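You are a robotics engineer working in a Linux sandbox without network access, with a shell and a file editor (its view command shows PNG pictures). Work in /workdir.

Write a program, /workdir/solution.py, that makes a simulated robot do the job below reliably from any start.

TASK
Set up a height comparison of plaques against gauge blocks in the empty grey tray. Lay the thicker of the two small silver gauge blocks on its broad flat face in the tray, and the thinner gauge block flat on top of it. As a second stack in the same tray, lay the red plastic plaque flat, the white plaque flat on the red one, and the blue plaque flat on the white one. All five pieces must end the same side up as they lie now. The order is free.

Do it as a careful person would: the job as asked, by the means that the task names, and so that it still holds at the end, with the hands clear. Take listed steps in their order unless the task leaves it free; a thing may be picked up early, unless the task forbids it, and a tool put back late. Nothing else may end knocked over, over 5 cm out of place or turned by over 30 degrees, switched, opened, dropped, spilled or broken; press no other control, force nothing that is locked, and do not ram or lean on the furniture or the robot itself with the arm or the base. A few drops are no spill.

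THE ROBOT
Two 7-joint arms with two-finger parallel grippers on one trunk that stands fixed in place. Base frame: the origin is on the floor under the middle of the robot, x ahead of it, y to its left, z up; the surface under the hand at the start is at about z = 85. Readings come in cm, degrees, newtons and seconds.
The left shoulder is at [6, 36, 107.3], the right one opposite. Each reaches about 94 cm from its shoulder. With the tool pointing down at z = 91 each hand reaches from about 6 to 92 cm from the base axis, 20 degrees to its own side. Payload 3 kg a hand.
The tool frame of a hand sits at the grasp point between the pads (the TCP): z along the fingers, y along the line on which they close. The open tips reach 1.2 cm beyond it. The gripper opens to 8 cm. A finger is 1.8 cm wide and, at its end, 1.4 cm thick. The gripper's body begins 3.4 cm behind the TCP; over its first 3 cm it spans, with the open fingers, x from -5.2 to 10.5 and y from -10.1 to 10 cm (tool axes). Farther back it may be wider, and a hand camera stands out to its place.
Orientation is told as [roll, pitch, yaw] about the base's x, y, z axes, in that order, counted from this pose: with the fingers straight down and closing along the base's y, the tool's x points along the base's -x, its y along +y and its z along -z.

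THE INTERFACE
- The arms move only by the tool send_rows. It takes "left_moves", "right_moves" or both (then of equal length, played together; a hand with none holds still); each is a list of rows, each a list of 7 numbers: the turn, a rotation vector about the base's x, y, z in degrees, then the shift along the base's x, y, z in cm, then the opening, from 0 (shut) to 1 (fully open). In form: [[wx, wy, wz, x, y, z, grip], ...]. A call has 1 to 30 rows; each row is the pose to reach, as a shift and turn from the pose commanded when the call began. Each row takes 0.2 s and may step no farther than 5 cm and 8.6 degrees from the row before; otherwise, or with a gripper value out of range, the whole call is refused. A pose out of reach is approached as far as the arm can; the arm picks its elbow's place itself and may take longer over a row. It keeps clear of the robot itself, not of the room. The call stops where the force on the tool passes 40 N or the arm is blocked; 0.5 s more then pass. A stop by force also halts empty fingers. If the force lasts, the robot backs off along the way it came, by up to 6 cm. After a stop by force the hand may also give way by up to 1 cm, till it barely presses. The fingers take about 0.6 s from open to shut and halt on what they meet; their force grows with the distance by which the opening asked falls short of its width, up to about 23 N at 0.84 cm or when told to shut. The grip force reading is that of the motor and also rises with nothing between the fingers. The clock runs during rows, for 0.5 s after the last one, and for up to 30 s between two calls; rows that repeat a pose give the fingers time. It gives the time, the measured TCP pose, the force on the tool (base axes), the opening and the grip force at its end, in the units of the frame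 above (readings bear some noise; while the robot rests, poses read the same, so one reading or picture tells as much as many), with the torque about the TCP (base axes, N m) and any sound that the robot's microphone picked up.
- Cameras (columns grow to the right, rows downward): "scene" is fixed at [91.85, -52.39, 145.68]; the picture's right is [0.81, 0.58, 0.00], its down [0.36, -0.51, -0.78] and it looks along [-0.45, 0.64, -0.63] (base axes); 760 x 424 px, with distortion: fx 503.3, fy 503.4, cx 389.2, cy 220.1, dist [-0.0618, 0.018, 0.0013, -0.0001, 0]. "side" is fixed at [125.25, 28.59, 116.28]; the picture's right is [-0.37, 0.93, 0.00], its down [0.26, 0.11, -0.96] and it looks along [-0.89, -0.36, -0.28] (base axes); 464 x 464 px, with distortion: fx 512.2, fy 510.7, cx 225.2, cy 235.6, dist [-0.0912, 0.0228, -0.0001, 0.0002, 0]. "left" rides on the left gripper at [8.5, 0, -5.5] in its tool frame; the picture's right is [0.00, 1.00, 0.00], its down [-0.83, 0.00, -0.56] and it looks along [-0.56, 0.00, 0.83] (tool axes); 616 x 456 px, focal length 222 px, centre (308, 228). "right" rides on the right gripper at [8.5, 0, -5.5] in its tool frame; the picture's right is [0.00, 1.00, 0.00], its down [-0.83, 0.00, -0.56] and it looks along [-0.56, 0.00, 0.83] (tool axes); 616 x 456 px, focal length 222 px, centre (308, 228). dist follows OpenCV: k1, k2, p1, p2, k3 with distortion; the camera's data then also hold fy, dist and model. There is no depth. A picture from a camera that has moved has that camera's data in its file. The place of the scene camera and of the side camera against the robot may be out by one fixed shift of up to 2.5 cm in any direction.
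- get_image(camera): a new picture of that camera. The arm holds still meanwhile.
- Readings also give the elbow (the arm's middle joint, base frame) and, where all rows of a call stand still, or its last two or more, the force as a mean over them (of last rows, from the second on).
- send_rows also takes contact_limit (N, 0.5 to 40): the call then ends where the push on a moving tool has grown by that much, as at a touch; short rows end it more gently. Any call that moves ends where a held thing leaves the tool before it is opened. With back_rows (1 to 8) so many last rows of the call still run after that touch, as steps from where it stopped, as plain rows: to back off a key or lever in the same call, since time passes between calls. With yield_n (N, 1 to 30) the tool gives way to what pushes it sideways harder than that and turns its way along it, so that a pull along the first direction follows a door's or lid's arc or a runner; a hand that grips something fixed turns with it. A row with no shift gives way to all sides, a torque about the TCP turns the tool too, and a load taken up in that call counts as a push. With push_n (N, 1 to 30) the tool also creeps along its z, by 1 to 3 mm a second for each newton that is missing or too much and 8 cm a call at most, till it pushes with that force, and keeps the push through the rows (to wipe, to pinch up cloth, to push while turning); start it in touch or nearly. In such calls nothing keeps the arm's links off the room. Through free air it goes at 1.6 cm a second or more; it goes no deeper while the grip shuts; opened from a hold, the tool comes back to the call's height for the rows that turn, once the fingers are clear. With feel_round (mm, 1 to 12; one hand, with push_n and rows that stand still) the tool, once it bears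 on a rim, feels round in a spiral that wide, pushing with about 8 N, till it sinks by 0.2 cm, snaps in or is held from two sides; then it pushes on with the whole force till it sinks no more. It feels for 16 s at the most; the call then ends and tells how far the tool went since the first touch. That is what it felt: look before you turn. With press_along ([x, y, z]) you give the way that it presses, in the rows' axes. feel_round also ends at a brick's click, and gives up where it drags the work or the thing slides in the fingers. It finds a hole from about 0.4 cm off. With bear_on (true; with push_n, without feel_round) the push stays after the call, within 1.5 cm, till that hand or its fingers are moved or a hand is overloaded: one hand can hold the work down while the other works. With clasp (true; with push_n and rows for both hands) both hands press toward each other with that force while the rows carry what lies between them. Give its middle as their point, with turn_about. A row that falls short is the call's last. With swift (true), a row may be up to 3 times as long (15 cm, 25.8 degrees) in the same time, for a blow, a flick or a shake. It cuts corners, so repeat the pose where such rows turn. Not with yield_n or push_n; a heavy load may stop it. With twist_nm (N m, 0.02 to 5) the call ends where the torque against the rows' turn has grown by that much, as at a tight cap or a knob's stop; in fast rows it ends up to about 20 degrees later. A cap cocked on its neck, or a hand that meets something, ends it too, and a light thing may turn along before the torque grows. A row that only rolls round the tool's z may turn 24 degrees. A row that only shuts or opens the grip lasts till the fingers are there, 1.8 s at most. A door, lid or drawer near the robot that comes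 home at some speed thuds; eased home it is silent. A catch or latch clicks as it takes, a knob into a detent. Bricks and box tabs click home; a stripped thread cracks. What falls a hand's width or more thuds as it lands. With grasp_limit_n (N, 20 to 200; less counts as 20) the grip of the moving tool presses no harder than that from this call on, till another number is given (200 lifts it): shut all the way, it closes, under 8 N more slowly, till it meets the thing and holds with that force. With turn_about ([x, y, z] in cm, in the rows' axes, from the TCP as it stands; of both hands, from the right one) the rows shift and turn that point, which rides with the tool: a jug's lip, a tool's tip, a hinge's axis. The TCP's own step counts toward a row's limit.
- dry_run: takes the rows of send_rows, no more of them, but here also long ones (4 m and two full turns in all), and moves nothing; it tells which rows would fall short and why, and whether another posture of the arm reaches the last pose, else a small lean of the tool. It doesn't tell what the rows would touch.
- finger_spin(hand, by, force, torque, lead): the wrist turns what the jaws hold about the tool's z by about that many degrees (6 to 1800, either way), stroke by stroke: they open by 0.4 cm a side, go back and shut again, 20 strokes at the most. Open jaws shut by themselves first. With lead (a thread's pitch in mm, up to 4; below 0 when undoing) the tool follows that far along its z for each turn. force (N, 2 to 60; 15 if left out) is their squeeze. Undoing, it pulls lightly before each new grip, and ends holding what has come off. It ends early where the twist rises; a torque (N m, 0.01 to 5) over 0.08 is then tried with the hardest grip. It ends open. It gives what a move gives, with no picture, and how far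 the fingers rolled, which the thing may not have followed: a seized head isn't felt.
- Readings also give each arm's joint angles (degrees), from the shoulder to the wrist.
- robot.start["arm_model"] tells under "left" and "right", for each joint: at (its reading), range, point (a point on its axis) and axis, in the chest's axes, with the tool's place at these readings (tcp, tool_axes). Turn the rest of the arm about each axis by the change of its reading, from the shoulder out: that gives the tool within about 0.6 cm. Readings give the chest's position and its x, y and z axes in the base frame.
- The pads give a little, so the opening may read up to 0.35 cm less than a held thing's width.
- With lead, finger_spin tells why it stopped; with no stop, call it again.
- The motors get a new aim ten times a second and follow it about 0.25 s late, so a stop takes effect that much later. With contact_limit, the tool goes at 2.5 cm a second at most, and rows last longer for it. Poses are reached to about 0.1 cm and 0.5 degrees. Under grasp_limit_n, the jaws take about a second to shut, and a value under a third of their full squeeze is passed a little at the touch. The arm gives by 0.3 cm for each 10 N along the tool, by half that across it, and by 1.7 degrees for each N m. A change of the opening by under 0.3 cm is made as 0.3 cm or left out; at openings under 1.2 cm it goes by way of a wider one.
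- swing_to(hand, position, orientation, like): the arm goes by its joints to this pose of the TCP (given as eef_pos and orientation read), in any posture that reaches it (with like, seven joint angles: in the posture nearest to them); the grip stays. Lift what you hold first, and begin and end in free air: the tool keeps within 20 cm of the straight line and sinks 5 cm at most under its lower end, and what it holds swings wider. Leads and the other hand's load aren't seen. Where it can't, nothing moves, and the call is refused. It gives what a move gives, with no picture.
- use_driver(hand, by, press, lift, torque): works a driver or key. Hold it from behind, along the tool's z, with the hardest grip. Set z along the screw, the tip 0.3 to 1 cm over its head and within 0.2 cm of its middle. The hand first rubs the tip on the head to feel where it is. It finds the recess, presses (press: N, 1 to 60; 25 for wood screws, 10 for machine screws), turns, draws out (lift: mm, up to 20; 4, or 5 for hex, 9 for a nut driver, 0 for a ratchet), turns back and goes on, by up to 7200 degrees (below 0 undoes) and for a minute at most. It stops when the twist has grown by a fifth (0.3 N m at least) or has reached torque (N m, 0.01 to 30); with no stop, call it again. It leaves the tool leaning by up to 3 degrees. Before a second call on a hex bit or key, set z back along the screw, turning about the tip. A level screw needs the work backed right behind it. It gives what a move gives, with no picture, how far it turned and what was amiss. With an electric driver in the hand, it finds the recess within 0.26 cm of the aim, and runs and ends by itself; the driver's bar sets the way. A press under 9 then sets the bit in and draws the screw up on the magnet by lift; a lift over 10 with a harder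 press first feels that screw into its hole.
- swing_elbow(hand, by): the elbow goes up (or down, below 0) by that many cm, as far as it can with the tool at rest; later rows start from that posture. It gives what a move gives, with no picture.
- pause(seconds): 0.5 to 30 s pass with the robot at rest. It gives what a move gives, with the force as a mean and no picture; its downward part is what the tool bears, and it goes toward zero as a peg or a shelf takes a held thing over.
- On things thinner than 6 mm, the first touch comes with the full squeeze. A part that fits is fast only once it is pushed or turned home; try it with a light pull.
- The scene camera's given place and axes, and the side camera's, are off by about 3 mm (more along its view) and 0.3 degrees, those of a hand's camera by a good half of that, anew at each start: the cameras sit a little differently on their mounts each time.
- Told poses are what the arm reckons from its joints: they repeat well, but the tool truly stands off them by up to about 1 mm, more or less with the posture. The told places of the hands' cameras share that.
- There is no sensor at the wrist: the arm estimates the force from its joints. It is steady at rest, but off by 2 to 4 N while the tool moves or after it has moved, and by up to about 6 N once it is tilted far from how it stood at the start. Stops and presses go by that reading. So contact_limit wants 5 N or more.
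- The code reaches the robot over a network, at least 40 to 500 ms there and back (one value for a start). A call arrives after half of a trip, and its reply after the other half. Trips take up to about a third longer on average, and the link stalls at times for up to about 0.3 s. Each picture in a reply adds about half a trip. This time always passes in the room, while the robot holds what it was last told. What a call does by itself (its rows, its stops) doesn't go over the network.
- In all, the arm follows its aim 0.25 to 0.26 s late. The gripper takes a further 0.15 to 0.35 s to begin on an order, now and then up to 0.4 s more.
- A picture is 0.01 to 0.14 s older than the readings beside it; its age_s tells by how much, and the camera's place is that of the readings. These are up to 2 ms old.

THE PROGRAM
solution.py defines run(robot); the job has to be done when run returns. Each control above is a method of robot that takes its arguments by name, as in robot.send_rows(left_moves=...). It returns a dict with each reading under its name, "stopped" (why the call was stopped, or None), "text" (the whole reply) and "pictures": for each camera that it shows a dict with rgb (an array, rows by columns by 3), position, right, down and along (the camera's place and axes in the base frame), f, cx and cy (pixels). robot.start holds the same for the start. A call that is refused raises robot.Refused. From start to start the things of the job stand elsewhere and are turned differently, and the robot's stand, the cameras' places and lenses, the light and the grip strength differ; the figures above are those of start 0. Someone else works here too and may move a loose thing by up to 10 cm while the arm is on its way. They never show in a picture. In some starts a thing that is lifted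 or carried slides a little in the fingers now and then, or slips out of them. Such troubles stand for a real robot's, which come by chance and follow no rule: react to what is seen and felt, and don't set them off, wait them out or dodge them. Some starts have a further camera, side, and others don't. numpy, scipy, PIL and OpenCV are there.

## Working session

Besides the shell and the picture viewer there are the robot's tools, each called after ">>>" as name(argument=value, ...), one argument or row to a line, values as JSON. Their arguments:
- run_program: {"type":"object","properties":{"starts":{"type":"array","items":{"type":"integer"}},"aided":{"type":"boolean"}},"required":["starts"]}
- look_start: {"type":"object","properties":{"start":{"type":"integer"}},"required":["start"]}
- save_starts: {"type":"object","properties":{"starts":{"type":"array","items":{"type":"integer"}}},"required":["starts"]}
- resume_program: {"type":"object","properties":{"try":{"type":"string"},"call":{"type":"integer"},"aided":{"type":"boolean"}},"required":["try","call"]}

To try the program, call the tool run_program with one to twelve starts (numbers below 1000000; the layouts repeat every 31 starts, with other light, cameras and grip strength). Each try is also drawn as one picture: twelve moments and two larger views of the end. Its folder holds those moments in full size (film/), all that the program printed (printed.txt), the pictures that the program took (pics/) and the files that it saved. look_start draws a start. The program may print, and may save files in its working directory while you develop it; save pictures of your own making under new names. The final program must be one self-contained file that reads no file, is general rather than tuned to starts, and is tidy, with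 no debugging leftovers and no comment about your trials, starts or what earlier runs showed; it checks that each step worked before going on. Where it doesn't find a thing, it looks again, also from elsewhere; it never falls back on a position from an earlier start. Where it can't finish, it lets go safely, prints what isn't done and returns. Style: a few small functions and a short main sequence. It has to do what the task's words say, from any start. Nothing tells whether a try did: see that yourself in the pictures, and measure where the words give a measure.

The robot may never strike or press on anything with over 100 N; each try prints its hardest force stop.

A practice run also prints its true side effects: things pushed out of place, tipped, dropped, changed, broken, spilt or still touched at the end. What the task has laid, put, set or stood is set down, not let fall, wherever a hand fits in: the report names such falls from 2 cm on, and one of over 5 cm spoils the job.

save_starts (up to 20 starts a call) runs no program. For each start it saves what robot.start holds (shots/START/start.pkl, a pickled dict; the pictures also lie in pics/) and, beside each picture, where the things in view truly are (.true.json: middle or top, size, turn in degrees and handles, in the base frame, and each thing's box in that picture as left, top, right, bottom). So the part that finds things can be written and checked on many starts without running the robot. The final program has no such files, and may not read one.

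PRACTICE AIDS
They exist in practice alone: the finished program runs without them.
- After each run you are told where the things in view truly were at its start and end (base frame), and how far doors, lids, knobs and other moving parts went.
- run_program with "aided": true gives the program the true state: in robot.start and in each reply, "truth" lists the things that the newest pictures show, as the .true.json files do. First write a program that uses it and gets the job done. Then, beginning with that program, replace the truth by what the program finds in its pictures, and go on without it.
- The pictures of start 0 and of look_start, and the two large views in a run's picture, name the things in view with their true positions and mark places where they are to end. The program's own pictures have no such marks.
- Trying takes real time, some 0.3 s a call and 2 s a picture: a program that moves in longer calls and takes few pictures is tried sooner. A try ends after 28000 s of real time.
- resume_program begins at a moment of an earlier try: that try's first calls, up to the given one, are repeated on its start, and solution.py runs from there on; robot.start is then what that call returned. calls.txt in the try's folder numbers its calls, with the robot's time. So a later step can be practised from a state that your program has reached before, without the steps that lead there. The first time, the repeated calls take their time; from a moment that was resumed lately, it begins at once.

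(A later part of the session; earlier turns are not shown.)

```bash
cd /workdir && cat -n dev/prog.py | sed -n 1,330p
```

```text
     1	"""Stack the plaques and the gauge blocks in the grey tray, using the hand cameras and touch.
     2	
     3	Lengths are in cm and angles in degrees, in the base frame unless said otherwise.
     4	"""
     5	from dataclasses import dataclass, replace
     6	from itertools import product
     7	
     8	import cv2
     9	import numpy as np
    10	from scipy.spatial import KDTree
    11	from scipy.spatial.transform import Rotation
    12	
    13	BENCH = 85.0
    14	FLOOR = BENCH + 0.4                 # the tray's floor
    15	PLAQUE = (7.0, 4.5, 0.5)
    16	SIZES = {"tray": (22.0, 16.0, 2.2), "red": PLAQUE, "white": PLAQUE, "blue": PLAQUE,
    17	         "thick": (3.5, 2.0, 1.0), "thin": (3.5, 2.0, 0.5)}
    18	BASES = {"red": "tray", "white": "red", "blue": "white", "thick": "tray", "thin": "thick"}
    19	UPPERS = {base: name for name, base in BASES.items() if base != "tray"}
    20	
    21	TIP = 1.27                          # from the TCP to the fingertips
    22	CARRY = BENCH + 4.5 + TIP           # clears the trays and the switches
    23	HIGH = BENCH + 18                   # for looking and for moving about with an empty hand
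    24	MAX_STRETCH = 71.4                  # from shoulder to wrist
    25	MAX_MOVES = 30
    26	AREA = np.array([[33.0, -45.0], [98.0, 42.0]])
    27	MIDDLE = np.array([56.0, 2.0])      # within easy reach of both arms
    28	TOUR = np.array([[71, 19, HIGH, -45], [68, 4, HIGH, 45], [55, 22, HIGH, 10], [46, 11, HIGH, 0]])  # x, outward, z, yaw
    29	TOURS = (TOUR, TOUR + [-7, 10, 3, -15], TOUR + [-6, -7, -3, 15])
    30	CORNERS = np.array([[1, -1], [1, 1], [-1, 1], [-1, -1]])
    31	RANDOM = np.random.default_rng(0)
    32	
    33	
    34	# Geometry
    35	
    36	def heading(yaw):
    37	    return np.array([np.cos(np.radians(yaw)), np.sin(np.radians(yaw))])
    38	
    39	
    40	def axes(yaw):
    41	    return np.array([heading(yaw), heading(yaw + 90)])
    42	
    43	
    44	def wrap(angle, period=180):
    45	    return (angle + period / 2) % period - period / 2
    46	
    47	
    48	def apart(first, second):
    49	    return np.linalg.norm(first.xy - second.xy)
    50	
    51	
    52	def lifted(xy, z):
    53	    return np.concatenate([xy, np.broadcast_to(z, xy.shape[:-1])[..., None]], -1)
    54	
    55	
    56	def grid(low, high, step):
    57	    return np.moveaxis(np.mgrid[low[0]:high[0]:step, low[1]:high[1]:step], 0, -1)
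    58	
    59	
    60	def along_sides(corners, shares):
    61	    """Points at these shares of each side of a quadrilateral."""
    62	    return corners[..., None, :] + shares[:, None] * (np.roll(corners, -1, -2) - corners)[..., None, :]
    63	
    64	
    65	@dataclass
    66	class Box:
    67	    """A cuboid by its size, the middle of its top face, the direction of its length and its tilt."""
    68	    size: tuple
    69	    xy: np.ndarray
    70	    top: float
    71	    yaw: float
    72	    pitch: float = 0.0
    73	    roll: float = 0.0
    74	
    75	    def pose(self):
    76	        return np.array([*self.xy, self.top, self.yaw, self.pitch, self.roll])
    77	
    78	    def rotation(self):
    79	        return Rotation.from_euler("ZYX", self.pose()[3:], degrees=True)
    80	
    81	    def tilt(self):
    82	        return np.hypot(self.pitch, self.roll)
    83	
    84	    def flat(self):
    85	        return self.tilt() < 11
    86	
    87	    def border(self):
    88	        return self.xy + along_sides(CORNERS * self.size[:2] / 2, np.arange(0, 1, 0.25)) @ axes(self.yaw)
    89	
    90	    def distance(self, places):
    91	        """How far these places lie from the footprint; negative inside it."""
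    92	        out = abs((places[..., :2] - self.xy) @ axes(self.yaw).T) - np.array(self.size[:2]) / 2
    93	        return np.linalg.norm(np.maximum(out, 0), axis=-1) + np.minimum(out.max(-1), 0)
    94	
    95	
    96	# Seeing
    97	
    98	class View:
    99	    """A picture from a hand camera, with a mask of the parts that the hand does not hide."""
   100	
   101	    def __init__(self, picture, hand_parts):
   102	        self.rgb = picture["rgb"].astype(np.float32)
   103	        self.eye = np.array(picture["position"], float)
   104	        self.axes = np.array([picture["right"], picture["down"], picture["along"]], float)
   105	        self.f, self.centre = picture["f"], np.array([picture["cx"], picture["cy"]]) - 0.5
   106	        self.edge_width = 0.13 * self.f / (self.eye[2] - BENCH)
   107	        self.shade = cv2.GaussianBlur(np.log(self.rgb + 30), (0, 0), 0.65 * self.edge_width)
   108	        self.clear = np.pad(np.ones(np.array(self.rgb.shape[:2]) - 8, np.float32), 4)
   109	        for part in hand_parts:
   110	            cv2.fillConvexPoly(self.clear, cv2.convexHull(self.pixels(part)).astype(np.int32), 0)
   111	
   112	    def pixels(self, points):
   113	        seen = (points - self.eye) @ self.axes.T
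   114	        return (seen[..., :2] / np.maximum(seen[..., 2:], 0.2) * self.f + self.centre).astype(np.float32)
   115	
   116	    def shows(self, points):
   117	        return (np.linalg.norm(points - self.eye, axis=-1) < 45) & (sample(self.clear, self.pixels(points)) > 0.99)
   118	
   119	    def colours(self, points):
   120	        return np.where(self.shows(points)[..., None], sample(self.rgb, self.pixels(points)), np.nan)
   121	
   122	
   123	def sample(image, pixels):
   124	    rows = pixels.reshape(len(pixels), -1, 2).astype(np.float32)
   125	    return cv2.remap(image, rows, None, cv2.INTER_LINEAR).reshape(pixels.shape[:-1] + image.shape[2:])
   126	
   127	
   128	def edge_field(views, top, cell):
   129	    """The edges on the plane z = top, averaged over the views: complex numbers at twice their normal's angle."""
   130	    fine = int(np.ceil(cell / 0.2))
   131	    points = lifted(grid(*AREA, cell / fine) - (cell - cell / fine) / 2, top)
   132	    total, count = 0, 0.1
   133	    for view in views:
   134	        shade, clear = (cv2.resize(image, None, fx=1 / fine, fy=1 / fine, interpolation=cv2.INTER_AREA)
   135	                        for image in (sample(view.shade, view.pixels(points)), np.float32(view.shows(points))))
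   136	        clear = cv2.erode(clear, None) > 0.99
   137	        slope = (((cv2.Sobel(shade, -1, 0, 1) + 1j * cv2.Sobel(shade, -1, 1, 0)) / 4) ** 2).sum(2)
   138	        total, count = total + clear * slope / (abs(slope) + 0.15 ** 2), count + clear
   139	    return total / count
   140	
   141	
   142	def outlines(views, size, top):
   143	    """Scores and rough boxes where an outline of this size shows at this height."""
   144	    cell = size[1] / 12
   145	    field = edge_field(views, top, cell)
   146	    rows, columns = field.shape
   147	    local = along_sides(CORNERS * size[:2] / 2 / cell, np.linspace(0.12, 0.88, 7))
   148	    best, best_yaw = np.zeros(field.shape, np.float32), np.zeros(field.shape)
   149	    for yaw in range(0, 180, 5):
   150	        lengthwise = np.pad((field * np.exp(-2j * np.radians(yaw))).real.astype(np.float32), 16)
   151	        sides = [sign * sum(lengthwise[i:i + rows, j:j + columns] for i, j in side) / len(side)
   152	                 for sign, side in zip((1, -1, 1, -1), np.round(16 + local @ axes(yaw)).astype(int))]
   153	        score = (sum(sides) + 2 * np.minimum.reduce(sides)) / 6
   154	        best_yaw[score > best] = yaw
   155	        best = np.maximum(best, score)
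   156	    peaks = np.argwhere((best == cv2.dilate(best, np.ones((9, 9)))) & (best > 0.17))
   157	    return [(best[i, j], Box(size, AREA[0] + cell * np.array([i, j]), top, best_yaw[i, j])) for i, j in peaks]
   158	
   159	
   160	def edges(view, box, poses):
   161	    """Pixels along the box's edges at these poses, and a short step across each: [pose, top or bottom, side, place]."""
   162	    local = np.stack([lifted(CORNERS * box.size[:2] / 2, z) for z in (0, -box.size[2])])
   163	    turns = Rotation.from_euler("ZYX", poses[:, 3:], degrees=True).as_matrix()
   164	    corners = view.pixels(local @ turns.transpose(0, 2, 1)[:, None] + poses[:, None, None, :3])
   165	    pixels = along_sides(corners, np.linspace(0.08, 0.92, 12, dtype=np.float32))
   166	    normals = (pixels[..., -1:, ::-1] - pixels[..., :1, ::-1]) * np.float32([1, -1])
   167	    return pixels, view.edge_width * normals / (np.linalg.norm(normals, axis=-1, keepdims=True) + 1e-6)
   168	
   169	
   170	def in_sight(view, box):
   171	    """Which thirds of the box's top and bottom edges show in this view."""
   172	    pixels, _ = edges(view, box, box.pose()[None])
   173	    shown = (sample(view.clear, pixels) > 0.99).reshape(2, 4, 3, 4).all(-1)
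   174	    eye = box.rotation().inv().apply(view.eye - box.pose()[:3])
   175	    shown[1] &= (np.r_[eye[:2], -eye[:2]] > np.tile(box.size[:2], 2) / 2 + 0.2 * eye[2])[:, None]
   176	    return shown & (np.linalg.norm(eye) < 45)
   177	
   178	
   179	def contrast(view, pixels, steps):
   180	    """The change of shade over these steps, for each third of an edge."""
   181	    change = sample(view.shade, pixels + steps) - sample(view.shade, pixels - steps)
   182	    return np.linalg.norm(change.reshape(-1, 2, 4, 3, 4, 3).mean(4), axis=-1)
   183	
   184	
   185	def fit(views, box, rise=0.0, tilt=0.0):
   186	    """The box shifted and turned onto the edges in the views; it may also rise and tilt by about so much."""
   187	    spread = np.array([0.35, 0.35, rise, 25 / box.size[0] + tilt / 3, tilt, tilt])
   188	    poses = box.pose() + spread * RANDOM.normal(size=(300, 6))
   189	    seen = [(view, shown) for view in views if (shown := in_sight(view, box)).any()]
   190	    for width in np.geomspace(2.0, 1.0, 10):
   191	        score = np.zeros(len(poses))
   192	        for view, shown in seen:
   193	            pixels, steps = edges(view, box, poses)
   194	            score += (np.log1p(contrast(view, pixels, width * steps) / 0.1) * shown).sum((1, 2, 3))
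   195	        best = poses[np.argsort(-score)[:25]]
   196	        pose = best.mean(0)
   197	        poses = pose + RANDOM.normal(size=(200, 25)) @ (best - pose) / 4
   198	    return Box(box.size, pose[:2], *pose[2:])
   199	
   200	
   201	def support(views, box):
   202	    """How well sharp edges run along all sides of the box, from 0 to 1."""
   203	    found, count = np.zeros(4), np.zeros(4)
   204	    for view in views:
   205	        (pixels, steps), shown = edges(view, box, box.pose()[None]), in_sight(view, box)
   206	        across, along = contrast(view, pixels, steps), contrast(view, pixels, steps[..., ::-1] * [1, -1])
   207	        beside = np.minimum(*(contrast(view, pixels + way * steps, steps) for way in (-2.5, 2.5)))
   208	        sharp = across ** 2 / (across ** 2 + 4 * along ** 2 + 4 * beside ** 2 + 0.05 ** 2)
   209	        found += (sharp[0] * shown).max(0).sum(1)
   210	        count += shown.any(0).sum(1)
   211	    sides = found / (count + 1)
   212	    return (sides.mean() + sides.min()) / 2
   213	
   214	
   215	def looks_like(name, views, box):
   216	    """Whether the box's top face is plain, lighter than the bench and of this thing's colour."""
   217	    local = grid((-0.3, -0.3), (0.31, 0.31), 0.15).reshape(-1, 2) * box.size[:2]
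   218	    points = box.rotation().apply(lifted(local, 0)) + box.pose()[:3]
   219	    colours = np.array([view.colours(points) for view in views])
   220	    sightings = np.isfinite(colours[..., 0]).sum(0)
   221	    if sightings.min() < 1 or sightings.mean() < 2:
   222	        return False
   223	    face = np.nanmedian(colours, 0)
   224	    red, _, blue = np.median(face, 0)
   225	    hue = "red" if red > 1.5 * blue else "blue" if blue > 1.5 * red else None
   226	    return hue == (name if name in ("red", "blue") else None) and np.percentile(face.max(1), 25) > 70
   227	
   228	
   229	def stack(name):
   230	    """The piece and those that belong under it."""
   231	    return [] if name == "tray" else [name, *stack(BASES[name])]
   232	
   233	
   234	def level(name):
   235	    """The height of the piece's top face in the finished stack."""
   236	    return FLOOR + sum(SIZES[member][2] for member in stack(name))
   237	
   238	
   239	class Scene:
   240	    """Where the things are believed to be, and what else stands on the bench."""
   241	
   242	    def __init__(self):
   243	        self.things, self.missing, self.clutter = {}, set(SIZES), None
   244	
   245	    def update(self, views):
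   246	        """Find everything anew, from the top of each stack down; a covered piece keeps its place."""
   247	        blocks_known, self.missing = {"thick", "thin"} <= set(self.things), set()
   248	        rough = outlines(views, SIZES["tray"], BENCH + SIZES["tray"][2])
   249	        for size, top in product((PLAQUE, SIZES["thin"]), BENCH + np.arange(0.5, 3.0, 0.7)):
   250	            rough += outlines(views, size, top)
   251	        for name in ("tray", *reversed(BASES)):
   252	            if not self.covered(name):
   253	                if box := self.find(name, views, rough):
   254	                    self.things[name] = box
   255	                else:
   256	                    self.missing.add(name)
   257	        if not self.missing & {"tray", "thick", "thin"} and self.blocks_mixed_up(margin=0.25 * blocks_known):
   258	            self.swap_blocks()
   259	        places = lifted(grid(*AREA, 0.5), BENCH + 1)
   260	        darkest = np.fmin.reduce([view.colours(places).mean(-1) for view in views])
   261	        unexplained = np.all([box.distance(places) > 1.0 for box in self.things.values()], 0)
   262	        self.clutter = KDTree(places[(darkest > 2.5 * np.nanmedian(darkest)) & unexplained][:, :2])
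   263	
   264	    def find(self, name, views, rough):
   265	        """The box that best fits this thing's outline, colour and last known place, or None."""
   266	        size, seeds = SIZES[name], []
   267	        rough = sorted(((score - self.doubt(name, box), box) for score, box in rough if box.size[0] == size[0]),
   268	                       key=lambda pair: -pair[0])
   269	        for _, box in rough[:80]:
   270	            if len(seeds) < 5 and all(apart(box, seed) > 1 for seed in seeds) and looks_like(name, views, box):
   271	                seeds.append(box)
   272	        seeds += [self.things[name]] if name in self.things else []
   273	        score, box = self.best_fit(name, views, seeds)
   274	        return self.best_fit(name, views, [box])[1] if score > 0.33 else None
   275	
   276	    def best_fit(self, name, views, seeds):
   277	        """Fit these rough boxes, lying flat and tilted; returns the best one's score and box."""
   278	        size = SIZES["thin" if name == "thick" else name]       # one model for both blocks, so that their heights compare
   279	        boxes = [fit(views, Box(size, seed.xy, seed.top, seed.yaw), 0 if name == "tray" else 0.5) for seed in seeds]
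   280	        boxes += [fit(views, replace(seed, size=size), 0.5, 12) for seed in seeds if name != "tray"]
   281	        scored = [(support(views, box) - self.doubt(name, box), replace(box, size=SIZES[name]))
   282	                  for box in boxes if looks_like(name, views, box)]
   283	        return max(scored, key=lambda pair: pair[0], default=(0, None))
   284	
   285	    def doubt(self, name, box):
   286	        """What speaks against this box being the named thing: distance, tilt, or the other block lying there."""
   287	        doubt = 0.004 * box.tilt() + (0.015 * min(apart(box, self.things[name]), 15) if name in self.things else 0)
   288	        other = self.things.get({"thick": "thin", "thin": "thick"}.get(name))
   289	        if other and apart(box, other) < 1.2:
   290	            stacked = name == "thin" and self.inset(other) > 0
   291	            doubt += 1.2 * max(0, other.top + 0.45 - box.top) if stacked else 1
   292	        return doubt
   293	
   294	    def covered(self, name):
   295	        piece, upper = self.things.get(name), self.things.get(UPPERS.get(name))
   296	        return bool(piece and upper and upper.distance(piece.xy) < 0 and upper.top > piece.top + 0.1)
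   297	
   298	    def blocks_mixed_up(self, margin):
   299	        """Whether the block taken for the thin one looks thicker than the other by more than the margin."""
   300	        thick, thin = (self.things[name].top - self.bed(name) for name in ("thick", "thin"))
   301	        return self.things["thick"].flat() and self.things["thin"].flat() and thick + margin < thin < 1.5
   302	
   303	    def swap_blocks(self):
   304	        thick, thin = self.things["thick"], self.things["thin"]
   305	        self.things.update(thick=replace(thin, size=thick.size), thin=replace(thick, size=thin.size))
   306	
   307	    def bed(self, name):
   308	        """The height of the bench, the tray's floor or the pieces under this piece's middle."""
   309	        piece = self.things[name]
   310	        under = [box for other, box in self.things.items() if other != "tray" and box.top < piece.top]
   311	        return ((FLOOR if self.things["tray"].distance(piece.xy) < 0 else BENCH)
   312	                + sum(box.size[2] for box in under if box.distance(piece.xy) < 0))
   313	
   314	    def lies_level(self, name):
   315	        piece = self.things[name]
   316	        return piece.flat() and piece.top - piece.size[2] < self.bed(name) + 0.7
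   317	
   318	    def settled(self, name):
   319	        """The piece; if it lies level, at the exact height that follows from what it lies on."""
   320	        piece = self.things[name]
   321	        return Box(piece.size, piece.xy, self.bed(name) + piece.size[2], piece.yaw) if self.lies_level(name) else piece
   322	
   323	    def inset(self, box):
   324	        """How far inside the tray's outer edge the whole box lies."""
   325	        return -self.things["tray"].distance(box.border()).max() if "tray" in self.things else -np.inf
   326	
   327	    def gap(self, places, ignore):
   328	        """The least distance from these places to the clutter and the pieces, but for the ignored ones."""
   329	        others = [box.distance(places).min() for name, box in self.things.items() if name not in ("tray", *ignore)]
   330	        return min([np.min(self.clutter.query(places)[0]), *others])
```

```bash
cd /workdir && cat -n dev/prog.py | sed -n 330,700p
```

```text
   330	        return min([np.min(self.clutter.query(places)[0]), *others])
   331	
   332	    def room(self, places, ignore):
   333	        """The same, and to the tray's walls."""
   334	        return min(self.gap(places, ignore), abs(self.things["tray"].distance(places) + 0.2).min() - 0.5)
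   335	
   336	    def in_place(self, name):
   337	        if self.missing & {"tray", name} or not self.lies_level(name):
   338	            return False
   339	        piece, base = self.things[name], self.things.get(BASES[name])
   340	        if BASES[name] != "tray":
   341	            return (self.in_place(BASES[name]) and self.covered(BASES[name])
   342	                    and apart(piece, base) < 0.7 and abs(wrap(piece.yaw - base.yaw)) < 10)
   343	        plaques = [self.things[other] for other in stack("blue") if name == "thick" and other in self.things]
   344	        return self.inset(piece) > 1.5 and all(box.distance(piece.border()).min() > 1 for box in plaques)
   345	
   346	    def next_piece(self):
   347	        """The first piece that is not in place, unless one that belongs above it has to leave the tray first."""
   348	        first = next((name for name in BASES if not self.in_place(name)), None)
   349	        in_tray = [name for name in BASES if name not in self.missing and self.inset(self.things[name]) > 0]
   350	        return next((name for name in reversed(in_tray) if first in stack(name)), first)
   351	
   352	
   353	# Moving
   354	
   355	@dataclass
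   356	class Pose:
   357	    """A TCP pose: fingers down and turned by yaw, their tips leaning forward by lean."""
   358	    xy: np.ndarray
   359	    z: float
   360	    yaw: float = 0.0
   361	    lean: float = 0.0
   362	
   363	    def rotation(self):
   364	        return Rotation.from_euler("yz", [-self.lean, self.yaw], degrees=True)
   365	
   366	
   367	class Arm:
   368	    def __init__(self, robot, side):
   369	        self.robot, self.side, self.readings, self.opening = robot, side, robot.start, 8.0
   370	        self.outward = 1 if side == "left" else -1
   371	        self.shoulder = np.add(robot.start["chest position"], robot.start["arm_model"][side]["point"][0])
   372	
   373	    def read(self, name):
   374	        return np.array(self.readings[f"{self.side}_{name}"])
   375	
   376	    def rotation(self):
   377	        return Rotation.from_euler("xyz", self.read("orientation"), degrees=True)
   378	
   379	    def pose(self):
   380	        position, (_, pitch, yaw) = self.read("eef_pos"), self.read("orientation")
   381	        return Pose(position[:2], position[2], yaw, -pitch)
   382	
   383	    def holding(self):
   384	        return self.opening == 0 and self.read("gripper_width") > 1
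   385	
   386	    def bearing(self, pose):
   387	        return np.degrees(np.arctan2(pose.xy[1] - self.shoulder[1], pose.xy[0] - self.shoulder[0]))
   388	
   389	    def effort(self, pose):
   390	        """A cost that grows toward the end of the arm's reach and is infinite beyond it or the wrist's range."""
   391	        lean = np.radians(pose.lean)
   392	        down = np.array([*np.sin(lean) * heading(pose.yaw), -np.cos(lean)])
   393	        flange = np.array([*pose.xy, pose.z]) - 20.7 * down - self.shoulder
   394	        along = flange @ down
   395	        stretch = np.hypot(np.sqrt(flange @ flange - along ** 2) - 8.8, along)
   396	        if stretch > MAX_STRETCH or abs(wrap(pose.yaw - self.bearing(pose), 360)) > 108:
   397	            return np.inf
   398	        return max(0, stretch - 68) ** 2 / 4
   399	
   400	    def raised(self, pose):
   401	        """The pose lifted clear of the bench and drawn in a little, to stay within reach."""
   402	        return replace(pose, xy=pose.xy - 3 * heading(self.bearing(pose)), z=max(pose.z, HIGH))
   403	
   404	    def send(self, poses, **options):
   405	        """Play these poses as rows; True if nothing stopped them."""
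   406	        back, here = self.rotation().inv(), self.read("eef_pos")
   407	        rows = np.array([[*(pose.rotation() * back).as_rotvec(degrees=True), *([*pose.xy, pose.z] - here), self.opening / 8]
   408	                         for pose in poses])
   409	        self.readings = self.robot.send_rows(**{f"{self.side}_moves": rows.tolist()}, **options)
   410	        return not self.readings["stopped"]
   411	
   412	    def move(self, goal, step=4.5, **options):
   413	        """Go straight to the goal, turning the wrist the way that it can; True on arrival."""
   414	        bearing = self.bearing(goal)
   415	        ends = np.array([[*pose.xy, pose.z, bearing + wrap(pose.yaw - bearing, 360), pose.lean] for pose in (self.pose(), goal)])
   416	        way = ends[1] - ends[0]
   417	        count = int(max(np.linalg.norm(way[:3]) / step, np.linalg.norm(way[3:]) / 7.5)) + 1
   418	        poses = [Pose(row[:2], *row[2:]) for row in np.linspace(*ends, count + 1)[1:]]
   419	        return (all(self.send(poses[first:first + 30], **options) for first in range(0, count, 30))
   420	                and apart(self.pose(), goal) < 0.5)
   421	
   422	    def approach(self, goal):
   423	        """Come down over the goal from above, stopping at any touch; True on arrival."""
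   424	        above = replace(goal, z=CARRY)
   425	        self.move(self.raised(above))
   426	        return self.move(above, 0.5, contact_limit=10)
   427	
   428	    def lower(self, goal, beyond=1.2):
   429	        """Sink on the goal and beyond it till something touches; returns how far above the goal that was."""
   430	        for _ in range(4):      # the force reading is rough: a touch above the goal has to repeat
   431	            start = self.pose().z
   432	            slow = min(start, goal.z + 0.6)
   433	            heights = np.r_[np.arange(start, slow, -0.5), np.linspace(slow, goal.z - beyond, 13)]
   434	            self.send([replace(goal, z=z) for z in heights[1:30]], contact_limit=6)
   435	            if not ("force" in str(self.readings["stopped"]) and goal.z + 0.2 < self.pose().z < start - 0.15):
   436	                break
   437	        return self.pose().z - goal.z
   438	
   439	    def carry(self, goal):
   440	        """Lift, move over the goal and lower; returns how far above it the touch was, or inf if it did not get there."""
   441	        arrived = self.move(replace(self.pose(), z=CARRY), 1.5) and self.move(replace(goal, z=CARRY), 2.5)
   442	        return self.lower(goal) if arrived else np.inf
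   443	
   444	    def shut(self):
   445	        """Close the fingers; returns the width at which they halt."""
   446	        self.opening = 0
   447	        self.readings = self.robot.send_rows(**{f"{self.side}_moves": [[0] * 7]})
   448	        return self.read("gripper_width")
   449	
   450	    def let_go(self, resting=True):
   451	        """Open the fingers a little and rise; a piece that does not rest yet is set down first."""
   452	        if self.holding() and not resting:
   453	            self.lower(replace(self.pose(), z=BENCH + TIP))
   454	        if self.holding():
   455	            self.opening = min(8, self.read("gripper_width") + 1.1)
   456	            self.send([replace(self.pose(), z=self.pose().z + 0.12)] * 4)
   457	        if self.pose().z < CARRY - 0.5:
   458	            self.move(replace(self.pose(), z=CARRY), 1.5)
   459	
   460	    def park(self):
   461	        """Rise, open the hand and draw it back, out of the other arm's way and with the elbow up."""
   462	        home, self.opening = Pose(np.array([36, 35 * self.outward]), BENCH + 27), 8.0
   463	        if self.pose().z < HIGH - 1:
   464	            self.move(self.raised(self.pose()))
   465	        if apart(self.pose(), home) > 1:
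   466	            self.move(home)
   467	            self.readings = self.robot.swing_elbow(hand=self.side, by=20)
   468	
   469	    def look(self):
   470	        picture = self.robot.get_image(camera=self.side)["pictures"][self.side]
   471	        profile = np.array([[-0.3, -1.6], [1.8, -1.6], [3.1, 2.4], [3.1, 4.0], [-0.3, 4.0]])
   472	        finger = np.array([[x, self.read("gripper_width") / 2 + y, z] for x in (-1.3, 1.3) for y, z in profile])
   473	        body = np.array(list(product((-3, 3), (-11, 11), (3.6, 7))))
   474	        return View(picture, [self.rotation().apply(part) + self.read("eef_pos") for part in (finger, finger * [1, -1, 1], body)])
   475	
   476	
   477	# Planning
   478	
   479	@dataclass
   480	class Grip:
   481	    """How a piece is held: the hand's turn against it, how far its middle lies ahead, and the hand's lean."""
   482	    turn: float
   483	    ahead: float
   484	    lean: float
   485	
   486	    def span(self, piece):
   487	        return piece.size[0] if self.turn % 180 else piece.size[1]
   488	
   489	    def pose(self, piece):
   490	        """The hand's pose with its fingertips level with the piece's underside."""
   491	        yaw, lean = piece.yaw + self.turn, np.radians(self.lean)
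   492	        return Pose(piece.xy - (self.ahead + TIP * np.sin(lean)) * heading(yaw),
   493	                    piece.top - piece.size[2] + TIP * np.cos(lean) + 0.9 * np.sin(lean), yaw, self.lean)
   494	
   495	    def fingers(self, piece):
   496	        """Points on the two fingertips as they stand against the piece."""
   497	        local = [[x - self.ahead, side * (self.span(piece) / 2 + y)] for x, y, side in product((-0.9, 0.9), (0.7, 1.4), (-1, 1))]
   498	        return piece.xy + local @ axes(piece.yaw + self.turn)
   499	
   500	
   501	def grips(piece):
   502	    """The ways to hold a piece, each with a cost: best across its middle, upright and closing on the level."""
   503	    for turn, share, lean in product((0, 90, 180, 270), (0, 0.15, -0.15, 0.28, -0.28), (0, 7, 14)):
   504	        length, slope = (piece.size[1], piece.pitch) if turn % 180 else (piece.size[0], piece.roll)
   505	        yield 1.5 * (turn % 180 > 0) + 10 * share ** 2 + 0.4 * lean + 0.01 * slope ** 2, Grip(turn, share * length, lean)
   506	
   507	
   508	def final_places(scene, name):
   509	    """Where this piece may end: on its base, or anywhere in the tray that leaves room for the fingers."""
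   510	    size, base = SIZES[name], scene.things.get(BASES[name])
   511	    if BASES[name] != "tray":
   512	        return [Box(size, base.xy, level(name), base.yaw)] if scene.in_place(BASES[name]) else []
   513	    margins = np.array(size[:2]) / 2 + [3.0, 3.3]
   514	    places = [Box(size, base.xy + shares * (np.array(base.size[:2]) / 2 - margin) @ axes(base.yaw), level(name), base.yaw + turn)
   515	              for shares in product((-1, -0.5, 0, 0.5, 1), (-1, 0, 1)) for turn, margin in ((0, margins), (90, margins[::-1]))]
   516	    return [place for place in places if scene.gap(place.border(), [name]) > 2]
   517	
   518	
   519	def free_place(scene, name):
   520	    """A clear spot on the bench where a piece can be laid flat and either hand can take it up again."""
   521	    def merit(xy):
   522	        return min(scene.gap(xy, [name]), scene.things["tray"].distance(xy), 8) - 0.05 * np.linalg.norm(xy - MIDDLE)
   523	    return Box(SIZES[name], max(grid(MIDDLE - 12, MIDDLE + 13, 2).reshape(-1, 2), key=merit), BENCH + SIZES[name][2], 0)
   524	
   525	
   526	def plan(arms, scene, name, failures):
   527	    """The best arm, grip and place for this piece's next move, or None; failures make it try other ways."""
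   528	    def crowding(grip, box, ignore):
   529	        return 8 * max(0, 1.2 - scene.room(grip.fingers(box), ignore)) ** 2
   530	
   531	    piece, spot = scene.settled(name), free_place(scene, name)
   532	    goals = [(6 + 20 * (apart(piece, spot) < 4), replace(spot, yaw=yaw)) for yaw in (0, 90, 180, 270)]
   533	    if scene.lies_level(name):
   534	        goals += [(0.1 * np.linalg.norm(place.xy - MIDDLE), replace(place, yaw=place.yaw + flip))
   535	                  for place, flip in product(final_places(scene, name), (0, 180))]
   536	    least, best = np.inf, None
   537	    for arm, (cost, grip) in product(arms, grips(piece)):
   538	        cost += arm.effort(grip.pose(piece)) + crowding(grip, piece, [name]) + RANDOM.uniform(0, 2 * failures)
   539	        for extra, goal in goals if cost < least else []:
   540	            total = cost + extra + arm.effort(replace(grip.pose(goal), z=CARRY)) + crowding(grip, goal, stack(name))
   541	            if total < least:
   542	                least, best = total, (arm, grip, goal)
   543	    return best
   544	
   545	
   546	# Handling
   547	
   548	def survey(arms, scene):
   549	    """Look the bench over with each hand in turn, and again from elsewhere while something is missing."""
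   550	    views = []
   551	    for arm in arms:
   552	        arm.park()
   553	    for tour in TOURS:
   554	        for arm in arms:
   555	            for x, outward, z, yaw in tour:
   556	                arm.move(Pose(np.array([x, outward * arm.outward]), z, yaw * arm.outward))
   557	                views.append(arm.look())
   558	            arm.park()
   559	        scene.update(views)
   560	        if not scene.missing:
   561	            return
   562	
   563	
   564	def pick(scene, name, arm, grip, failures):
   565	    """Close the fingers on the piece if a near look still shows it there; True if they hold it."""
   566	    piece = scene.settled(name)
   567	    arm.opening = min(8, grip.span(piece) + np.clip(scene.room(grip.fingers(piece), [name]), 0.7, 1.6))
   568	    if not arm.approach(grip.pose(piece)):
   569	        return False
   570	    views = [arm.look()]
   571	    seen = fit(views, piece)
   572	    if apart(seen, piece) > 1.0 or support(views, seen) < 0.33 - 0.08 * failures:
   573	        return False
   574	    beyond = 0.4 if not scene.lies_level(name) else 1.2 if scene.bed(name) <= FLOOR else -0.1
   575	    if arm.lower(grip.pose(replace(piece, xy=(piece.xy + seen.xy) / 2)), beyond) > piece.size[2] - 0.2:
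   576	        return False
   577	    return abs(arm.shut() - grip.span(piece)) < 0.5
   578	
   579	
   580	def lay(scene, name, arm, grip, goal):
   581	    """Lay the held piece at the goal, or put it back if it touches at the wrong height there; True at the goal."""
   582	    height = arm.carry(grip.pose(goal))
   583	    fits = -0.35 < height < 0.7 if scene.lies_level(name) else height < 2
   584	    place, resting = goal, fits
   585	    if not fits and arm.shut() > 1:
   586	        place = scene.settled(name)
   587	        resting = arm.carry(grip.pose(place)) < 2
   588	    scene.things[name] = replace(place, xy=place.xy + arm.pose().xy - grip.pose(place).xy)
   589	    arm.let_go(resting)
   590	    if name == "thin" and -0.8 < height <= -0.35:       # the lower block is too thin
   591	        scene.swap_blocks()
   592	    return fits
   593	
   594	
   595	def slide_clear(scene, name, arm, grip):
   596	    """Press the shut fingers on a piece that they cannot get round, and slide it toward more room."""
   597	    piece = scene.settled(name)
   598	    shift = max((3 * heading(way) for way in range(0, 360, 45)), key=lambda by: scene.room(piece.border() + by, stack(name)))
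   599	    pose, arm.opening = grip.pose(replace(piece, xy=piece.xy + shift / 6, top=piece.top + piece.size[2])), 0
   600	    if arm.approach(pose) and arm.lower(pose) < 0.7:
   601	        arm.move(replace(arm.pose(), xy=pose.xy + shift), 0.3, push_n=5)
   602	        scene.things[name] = replace(scene.things[name], xy=piece.xy + shift)
   603	
   604	
   605	def build_stacks(arms, scene):
   606	    """Move one piece after the other and look at the result, till all are in place or nothing more can be done."""
   607	    failures = 0
   608	    survey(arms, scene)
   609	    for _ in range(MAX_MOVES):
   610	        name = scene.next_piece()
   611	        if name is None or scene.missing & {"tray", name} or not (move := plan(arms, scene, name, failures)):
   612	            return
   613	        arm, grip, goal = move
   614	        failures += 1
   615	        if failures % 3 == 0 and scene.room(grip.fingers(scene.things[name]), [name]) < 0.7:
   616	            slide_clear(scene, name, arm, grip)
   617	        elif pick(scene, name, arm, grip, failures - 1) and lay(scene, name, arm, grip, goal):
   618	            failures = 0
   619	        arm.let_go()
   620	        survey(arms, scene)
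   621	
   622	
   623	def run(robot):
   624	    arms, scene = [Arm(robot, "left"), Arm(robot, "right")], Scene()
   625	    try:
   626	        build_stacks(arms, scene)
   627	    except robot.Refused as refusal:
   628	        print("The robot refused a call:", refusal)
   629	        for arm in arms:
   630	            arm.let_go(resting=False)
   631	            arm.park()
   632	    undone = [name for name in BASES if not scene.in_place(name)]
   633	    print("Not seen in place: " + ", ".join(undone) if undone else "Both stacks are in place.")
```

```bash
cd /workdir && cat dev/wrap.py dev/brief.sh dev/t11.py; ls runs
```

```text
# ---------------- development wrapper ----------------
import pickle
DROPS = 0
np.set_printoptions(precision=2, suppress=True, linewidth=200)
OUT = open('log.txt', 'w', buffering=1)
LOG, TRUTH, STATE = [], [], dict(time=0, count=0, tag='survey', name=None)
def say(*a): print('%6.1f' % STATE['time'], *a, file=OUT)
class Proxy:
    def __init__(self, robot): self.robot, self.start, self.Refused = robot, robot.start, robot.Refused
    def send_rows(self, **k):
        r = self.robot.send_rows(**k); STATE['time'] = r['time']
        side = 'left' if 'left_moves' in k else 'right'
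        if 'out of reach' in r['text'] : say('  REACH', side, r[side + '_eef_pos'], [t for t in r['text'].split('\n') if 'out of reach' in t][0][-110:])
        if r['stopped'] and k.get('contact_limit') != 6: say('  STOP', side, r[side + '_eef_pos'], r[side + '_wrist_force'], r['stopped'][:150])
        return r
    def swing_elbow(self, **k): return self.robot.swing_elbow(**k)
    def get_image(self, camera):
        r = self.robot.get_image(camera=camera); STATE['pic'] = r['pictures'][camera]; STATE['truth'] = r.get('truth', []); TRUTH.extend(STATE['truth'])
        return r
def true_of(name, box):
    kind = 'tested sample tray' if name == 'tray' else 'gauge block' if name in ('thick', 'thin') else 'test plaque'
    c = [t for t in TRUTH[::-1] if t['name'] == kind and (kind != 'gauge block' or (min(t['size']) > .7) == (name == 'thick'))]
    if not c: return ''
    t = min(c, key=lambda t: np.linalg.norm(np.array(t.get('centre', t.get('top')))[:2] - box.xy) + (abs(t['foot_top_z'][1] - box.top) * .3 if 'foot_top_z' in t else 0))
    return '[e%.2f a%.0f z%.1f t%s]' % (np.linalg.norm(np.array(t.get('centre', t.get('top')))[:2] - box.xy), wrap(t['yaw'] - box.yaw), t.get('foot_top_z', [0, 0])[1], t.get('tilt', ''))
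_look, _update, _plan, _pick, _lay, _lower, _shut, _support, _run, _move = Arm.look, Scene.update, plan, pick, lay, Arm.lower, Arm.shut, support, run, Arm.move
def look(self):
    v = _look(self); pic = dict(STATE['pic']); pic['rgb'] = cv2.imencode('.png', pic['rgb'])[1]
    LOG.append(dict(tag=STATE['tag'], name=STATE['name'], side=self.side, pic=pic, truth=STATE['truth'], count=STATE['count'], things={}, belief={k: dict(b.__dict__) for k, b in STATE['scene'].things.items()} if 'scene' in STATE else {},
                    tcp=self.read('eef_pos'), ori=self.read('orientation'), width=self.read('gripper_width')))
    return v
def update(self, views):
    _update(self, views); STATE['scene'] = self; STATE['count'] += 1
    say('SURVEY', STATE['count'], len(views), 'missing', self.missing or '')
    for n, b in self.things.items():
        say('   ', n, b.pose(), 'covered' if self.covered(n) else 's%.2f' % _support(views, b), 'IN' if n != 'tray' and self.in_place(n) else '', true_of(n, b))
    del TRUTH[:]
def plan(arms, scene, name, failures):
    m = _plan(arms, scene, name, failures)
    say('PLAN', name, failures, m and (m[0].side, m[1], m[2].pose(), 'RELAY' if scene.inset(m[2]) < 0 else ''))
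    return m
def pick(scene, name, *a):
    STATE.update(tag='near', name=name); r = _pick(scene, name, *a); STATE.update(tag='survey'); say('  pick', r or 'FAILED'); del TRUTH[:]; return r
def support(views, box):
    s = _support(views, box)
    if len(views) == 1: say('  near s%.2f shift %.2f' % (s, apart(box, STATE['scene'].things[STATE['name']])), true_of(STATE['name'], box))
    return s
def lay(scene, name, arm, grip, goal):
    STATE.update(goal=goal, laying=True, scene=scene); r = _lay(scene, name, arm, grip, goal); STATE['laying'] = False; say('  lay', r or 'FAILED', scene.things[name].pose()); return r
def lower(self, goal, *a):
    r = _lower(self, goal, *a); say('  lower %.2f' % r, a, self.read('wrist_force'), self.pose().xy - goal.xy, (self.readings['stopped'] or '')[:40]); return r
def shut(self):
    r = _shut(self); say('  shut', r, self.read('wrist_force')); return r
def move(self, goal, step=4.5, **k):
    if STATE.get('laying') and step == 2.5 and STATE.get('drops', 0) < DROPS and STATE['rng'].random() < 0.5:
        STATE['drops'] = STATE.get('drops', 0) + 1
        here, tray, rng = self.pose(), STATE['scene'].things['tray'], STATE['rng']
        us = np.linspace(0, 1, 60); d = np.array([tray.distance(here.xy + u * (goal.xy - here.xy)) for u in us]); us = us[d < 2.5] if (d < 2.5).any() else us
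        u = rng.choice(us)
        _move(self, Pose(here.xy + u * (goal.xy - here.xy), goal.z, here.yaw + u * wrap(goal.yaw - here.yaw, 360), goal.lean), step)
        self.opening = self.read('gripper_width') + 1.0; self.send([self.pose()] * 4); _shut(self)
        say('  DELIBERATE DROP', self.pose().xy); return False
    return _move(self, goal, step, **k)
_slide = slide_clear
def slide_clear(scene, name, arm, grip):
    a = scene.things[name].xy; _slide(scene, name, arm, grip); say('  SLIDE', a, scene.things[name].xy, arm.read('eef_pos'), arm.read('wrist_force'))
Arm.look, Scene.update, Arm.lower, Arm.shut, Arm.move = look, update, lower, shut, move
def run(robot):
    STATE['rng'] = np.random.default_rng(int(abs(robot.start['left_eef_pos'][0]) * 1000))
    try:
        _run(Proxy(robot))
    finally:
        pickle.dump(LOG, open('log.pkl', 'wb'))
#!/bin/bash
for d in "$@"; do echo "== $d"; python3 - "$d" <<'PY'
import sys,re
out=[]
for l in open(sys.argv[1]+'/log.txt'):
    l=l.rstrip()
    m=re.match(r'\s*([\d.]+)\s+(tray|red|white|blue|thick|thin) \[(.*?)\] (covered|s[\d.]+) (IN)? ?(\[e([\d.]+).*\])?',l)
    if m:
        p=list(map(float,m[3].split())); s=1 if m[4]=='covered' else float(m[4][1:]); e=float(m[7] or 0)
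        if s<.45 or e>.5 or abs(p[4])+abs(p[5])>9: out.append('\n      ! %s %s %s %s %s'%(m[2],[round(x,1) for x in p],m[4],m[5] or '',m[6]))
        continue
    l=re.sub(r'\s+',' ',l)
    if 'SURVEY' in l:
        if not l.endswith('8 missing'): out.append('\n'+l)
    elif 'PLAN' in l:
        m=re.search(r"PLAN (\w+) (\d+) \('(\w+)', Grip\(turn=(\d+), ahead=(.*?), lean=(\d+)\).*'(\w*)'",l)
        out.append('\n%s %s f%s %s t%s a%.1f l%s %s:'%(l.split()[0],m[1],m[2],m[3],m[4],float(m[5]),m[6],m[7]) if m else '\n'+l)
    elif 'lower' in l: out.append(' low '+l.split()[2])
    elif 'shut' in l: out.append(' w'+l.split()[2])
    elif 'near' in l: out.append(' near %s/%s'%(l.split()[2],l.split()[4]))
    elif 'True' in l: pass
    elif 'FAILED' in l: out.append(' '+l.split()[1].upper()+'-FAILED')
    elif 'left the tool' in l: out.append(' SLIP')
    else: out.append(' <'+' '.join(l.split()[1:])[:130]+'>')
print(''.join(out).strip())
PY
done
from rec import *
class R: pass
def truth(s):
    th=[]
    for f in sorted(glob.glob(f'../shots/{s}/pics/*.true.json')):
        for t in json.load(open(f))['things']:
            t=dict(t); t.pop('box',None)
            if t not in th: th.append(t)
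    T={}
    for t in th:
        if t['name']=='tested sample tray': T['tray']=Box(SIZES['tray'],np.array(t['top'][:2]),87.2,t['yaw'])
        if t['name']=='gauge block':
            n='thick' if t['size'][2]>.7 else 'thin'; T[n]=Box(SIZES[n],np.array(t['centre'][:2]),85+SIZES[n][2],t['yaw'])
    pl=sorted([t for t in th if t['name']=='test plaque'],key=lambda t:t['centre'][1])
    rest=sorted(pl[1:],key=lambda t:-t['centre'][0])
    for n,t in zip(('red','white','blue'),pl[:1]+rest): T[n]=Box(PLAQUE,np.array(t['centre'][:2]),85.5,t['yaw'])
    return T,th
if __name__=='__main__':
  for s in range(31):
    r=R(); r.start=pickle.load(open(f'../shots/{s}/start.pkl','rb'))
    arms=[Arm(r,'left'),Arm(r,'right')]
    sc=Scene(); sc.things,th=truth(s); sc.missing=set(SIZES)-set(sc.things); sc.clutter=KDTree([[0,0]])
    o=[]; t0=time.time()
    for i in range(14):
        n=sc.next_piece()
        if n is None or n in sc.missing: break
        m=plan(arms,sc,n,0)
        if not m: o.append(n+' NONE'); break
        a,g,gl=m
        o.append('%s:%s%s%s%s%s'%(n,a.side[0],'/len' if g.turn%180 else '','/o%.1f'%g.ahead if g.ahead else '','/l%d'%g.lean if g.lean else '','>RELAY' if sc.inset(gl)<0 else '(%.0f,%.0f)'%tuple(gl.xy) if BASES[n]=='tray' else ''))
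        sc.things[n]=gl
    gauge=[t for t in th if t['name']=='thickness gauge']
    print(s,'%.1fs'%(time.time()-t0),sc.missing or '',' '.join(o),'OK' if n is None else 'FAIL', gauge[0]['centre'][:2] if gauge else '')
003_start0
004_start0
004_start20
005_start0
005_start20
005_start21
005_start5
006_start1
006_start13
006_start19
006_start2
006_start27
006_start30
006_start6
006_start8
007_start10
007_start11
007_start12
007_start14
007_start15
007_start16
007_start3
007_start4
007_start7
007_start9
008_start17
008_start18
008_start22
008_start23
008_start24
008_start25
009_start26
009_start28
010_start26
011_start26
012_start14
012_start19
012_start2
012_start20
012_start29
012_start7
013_start20
```

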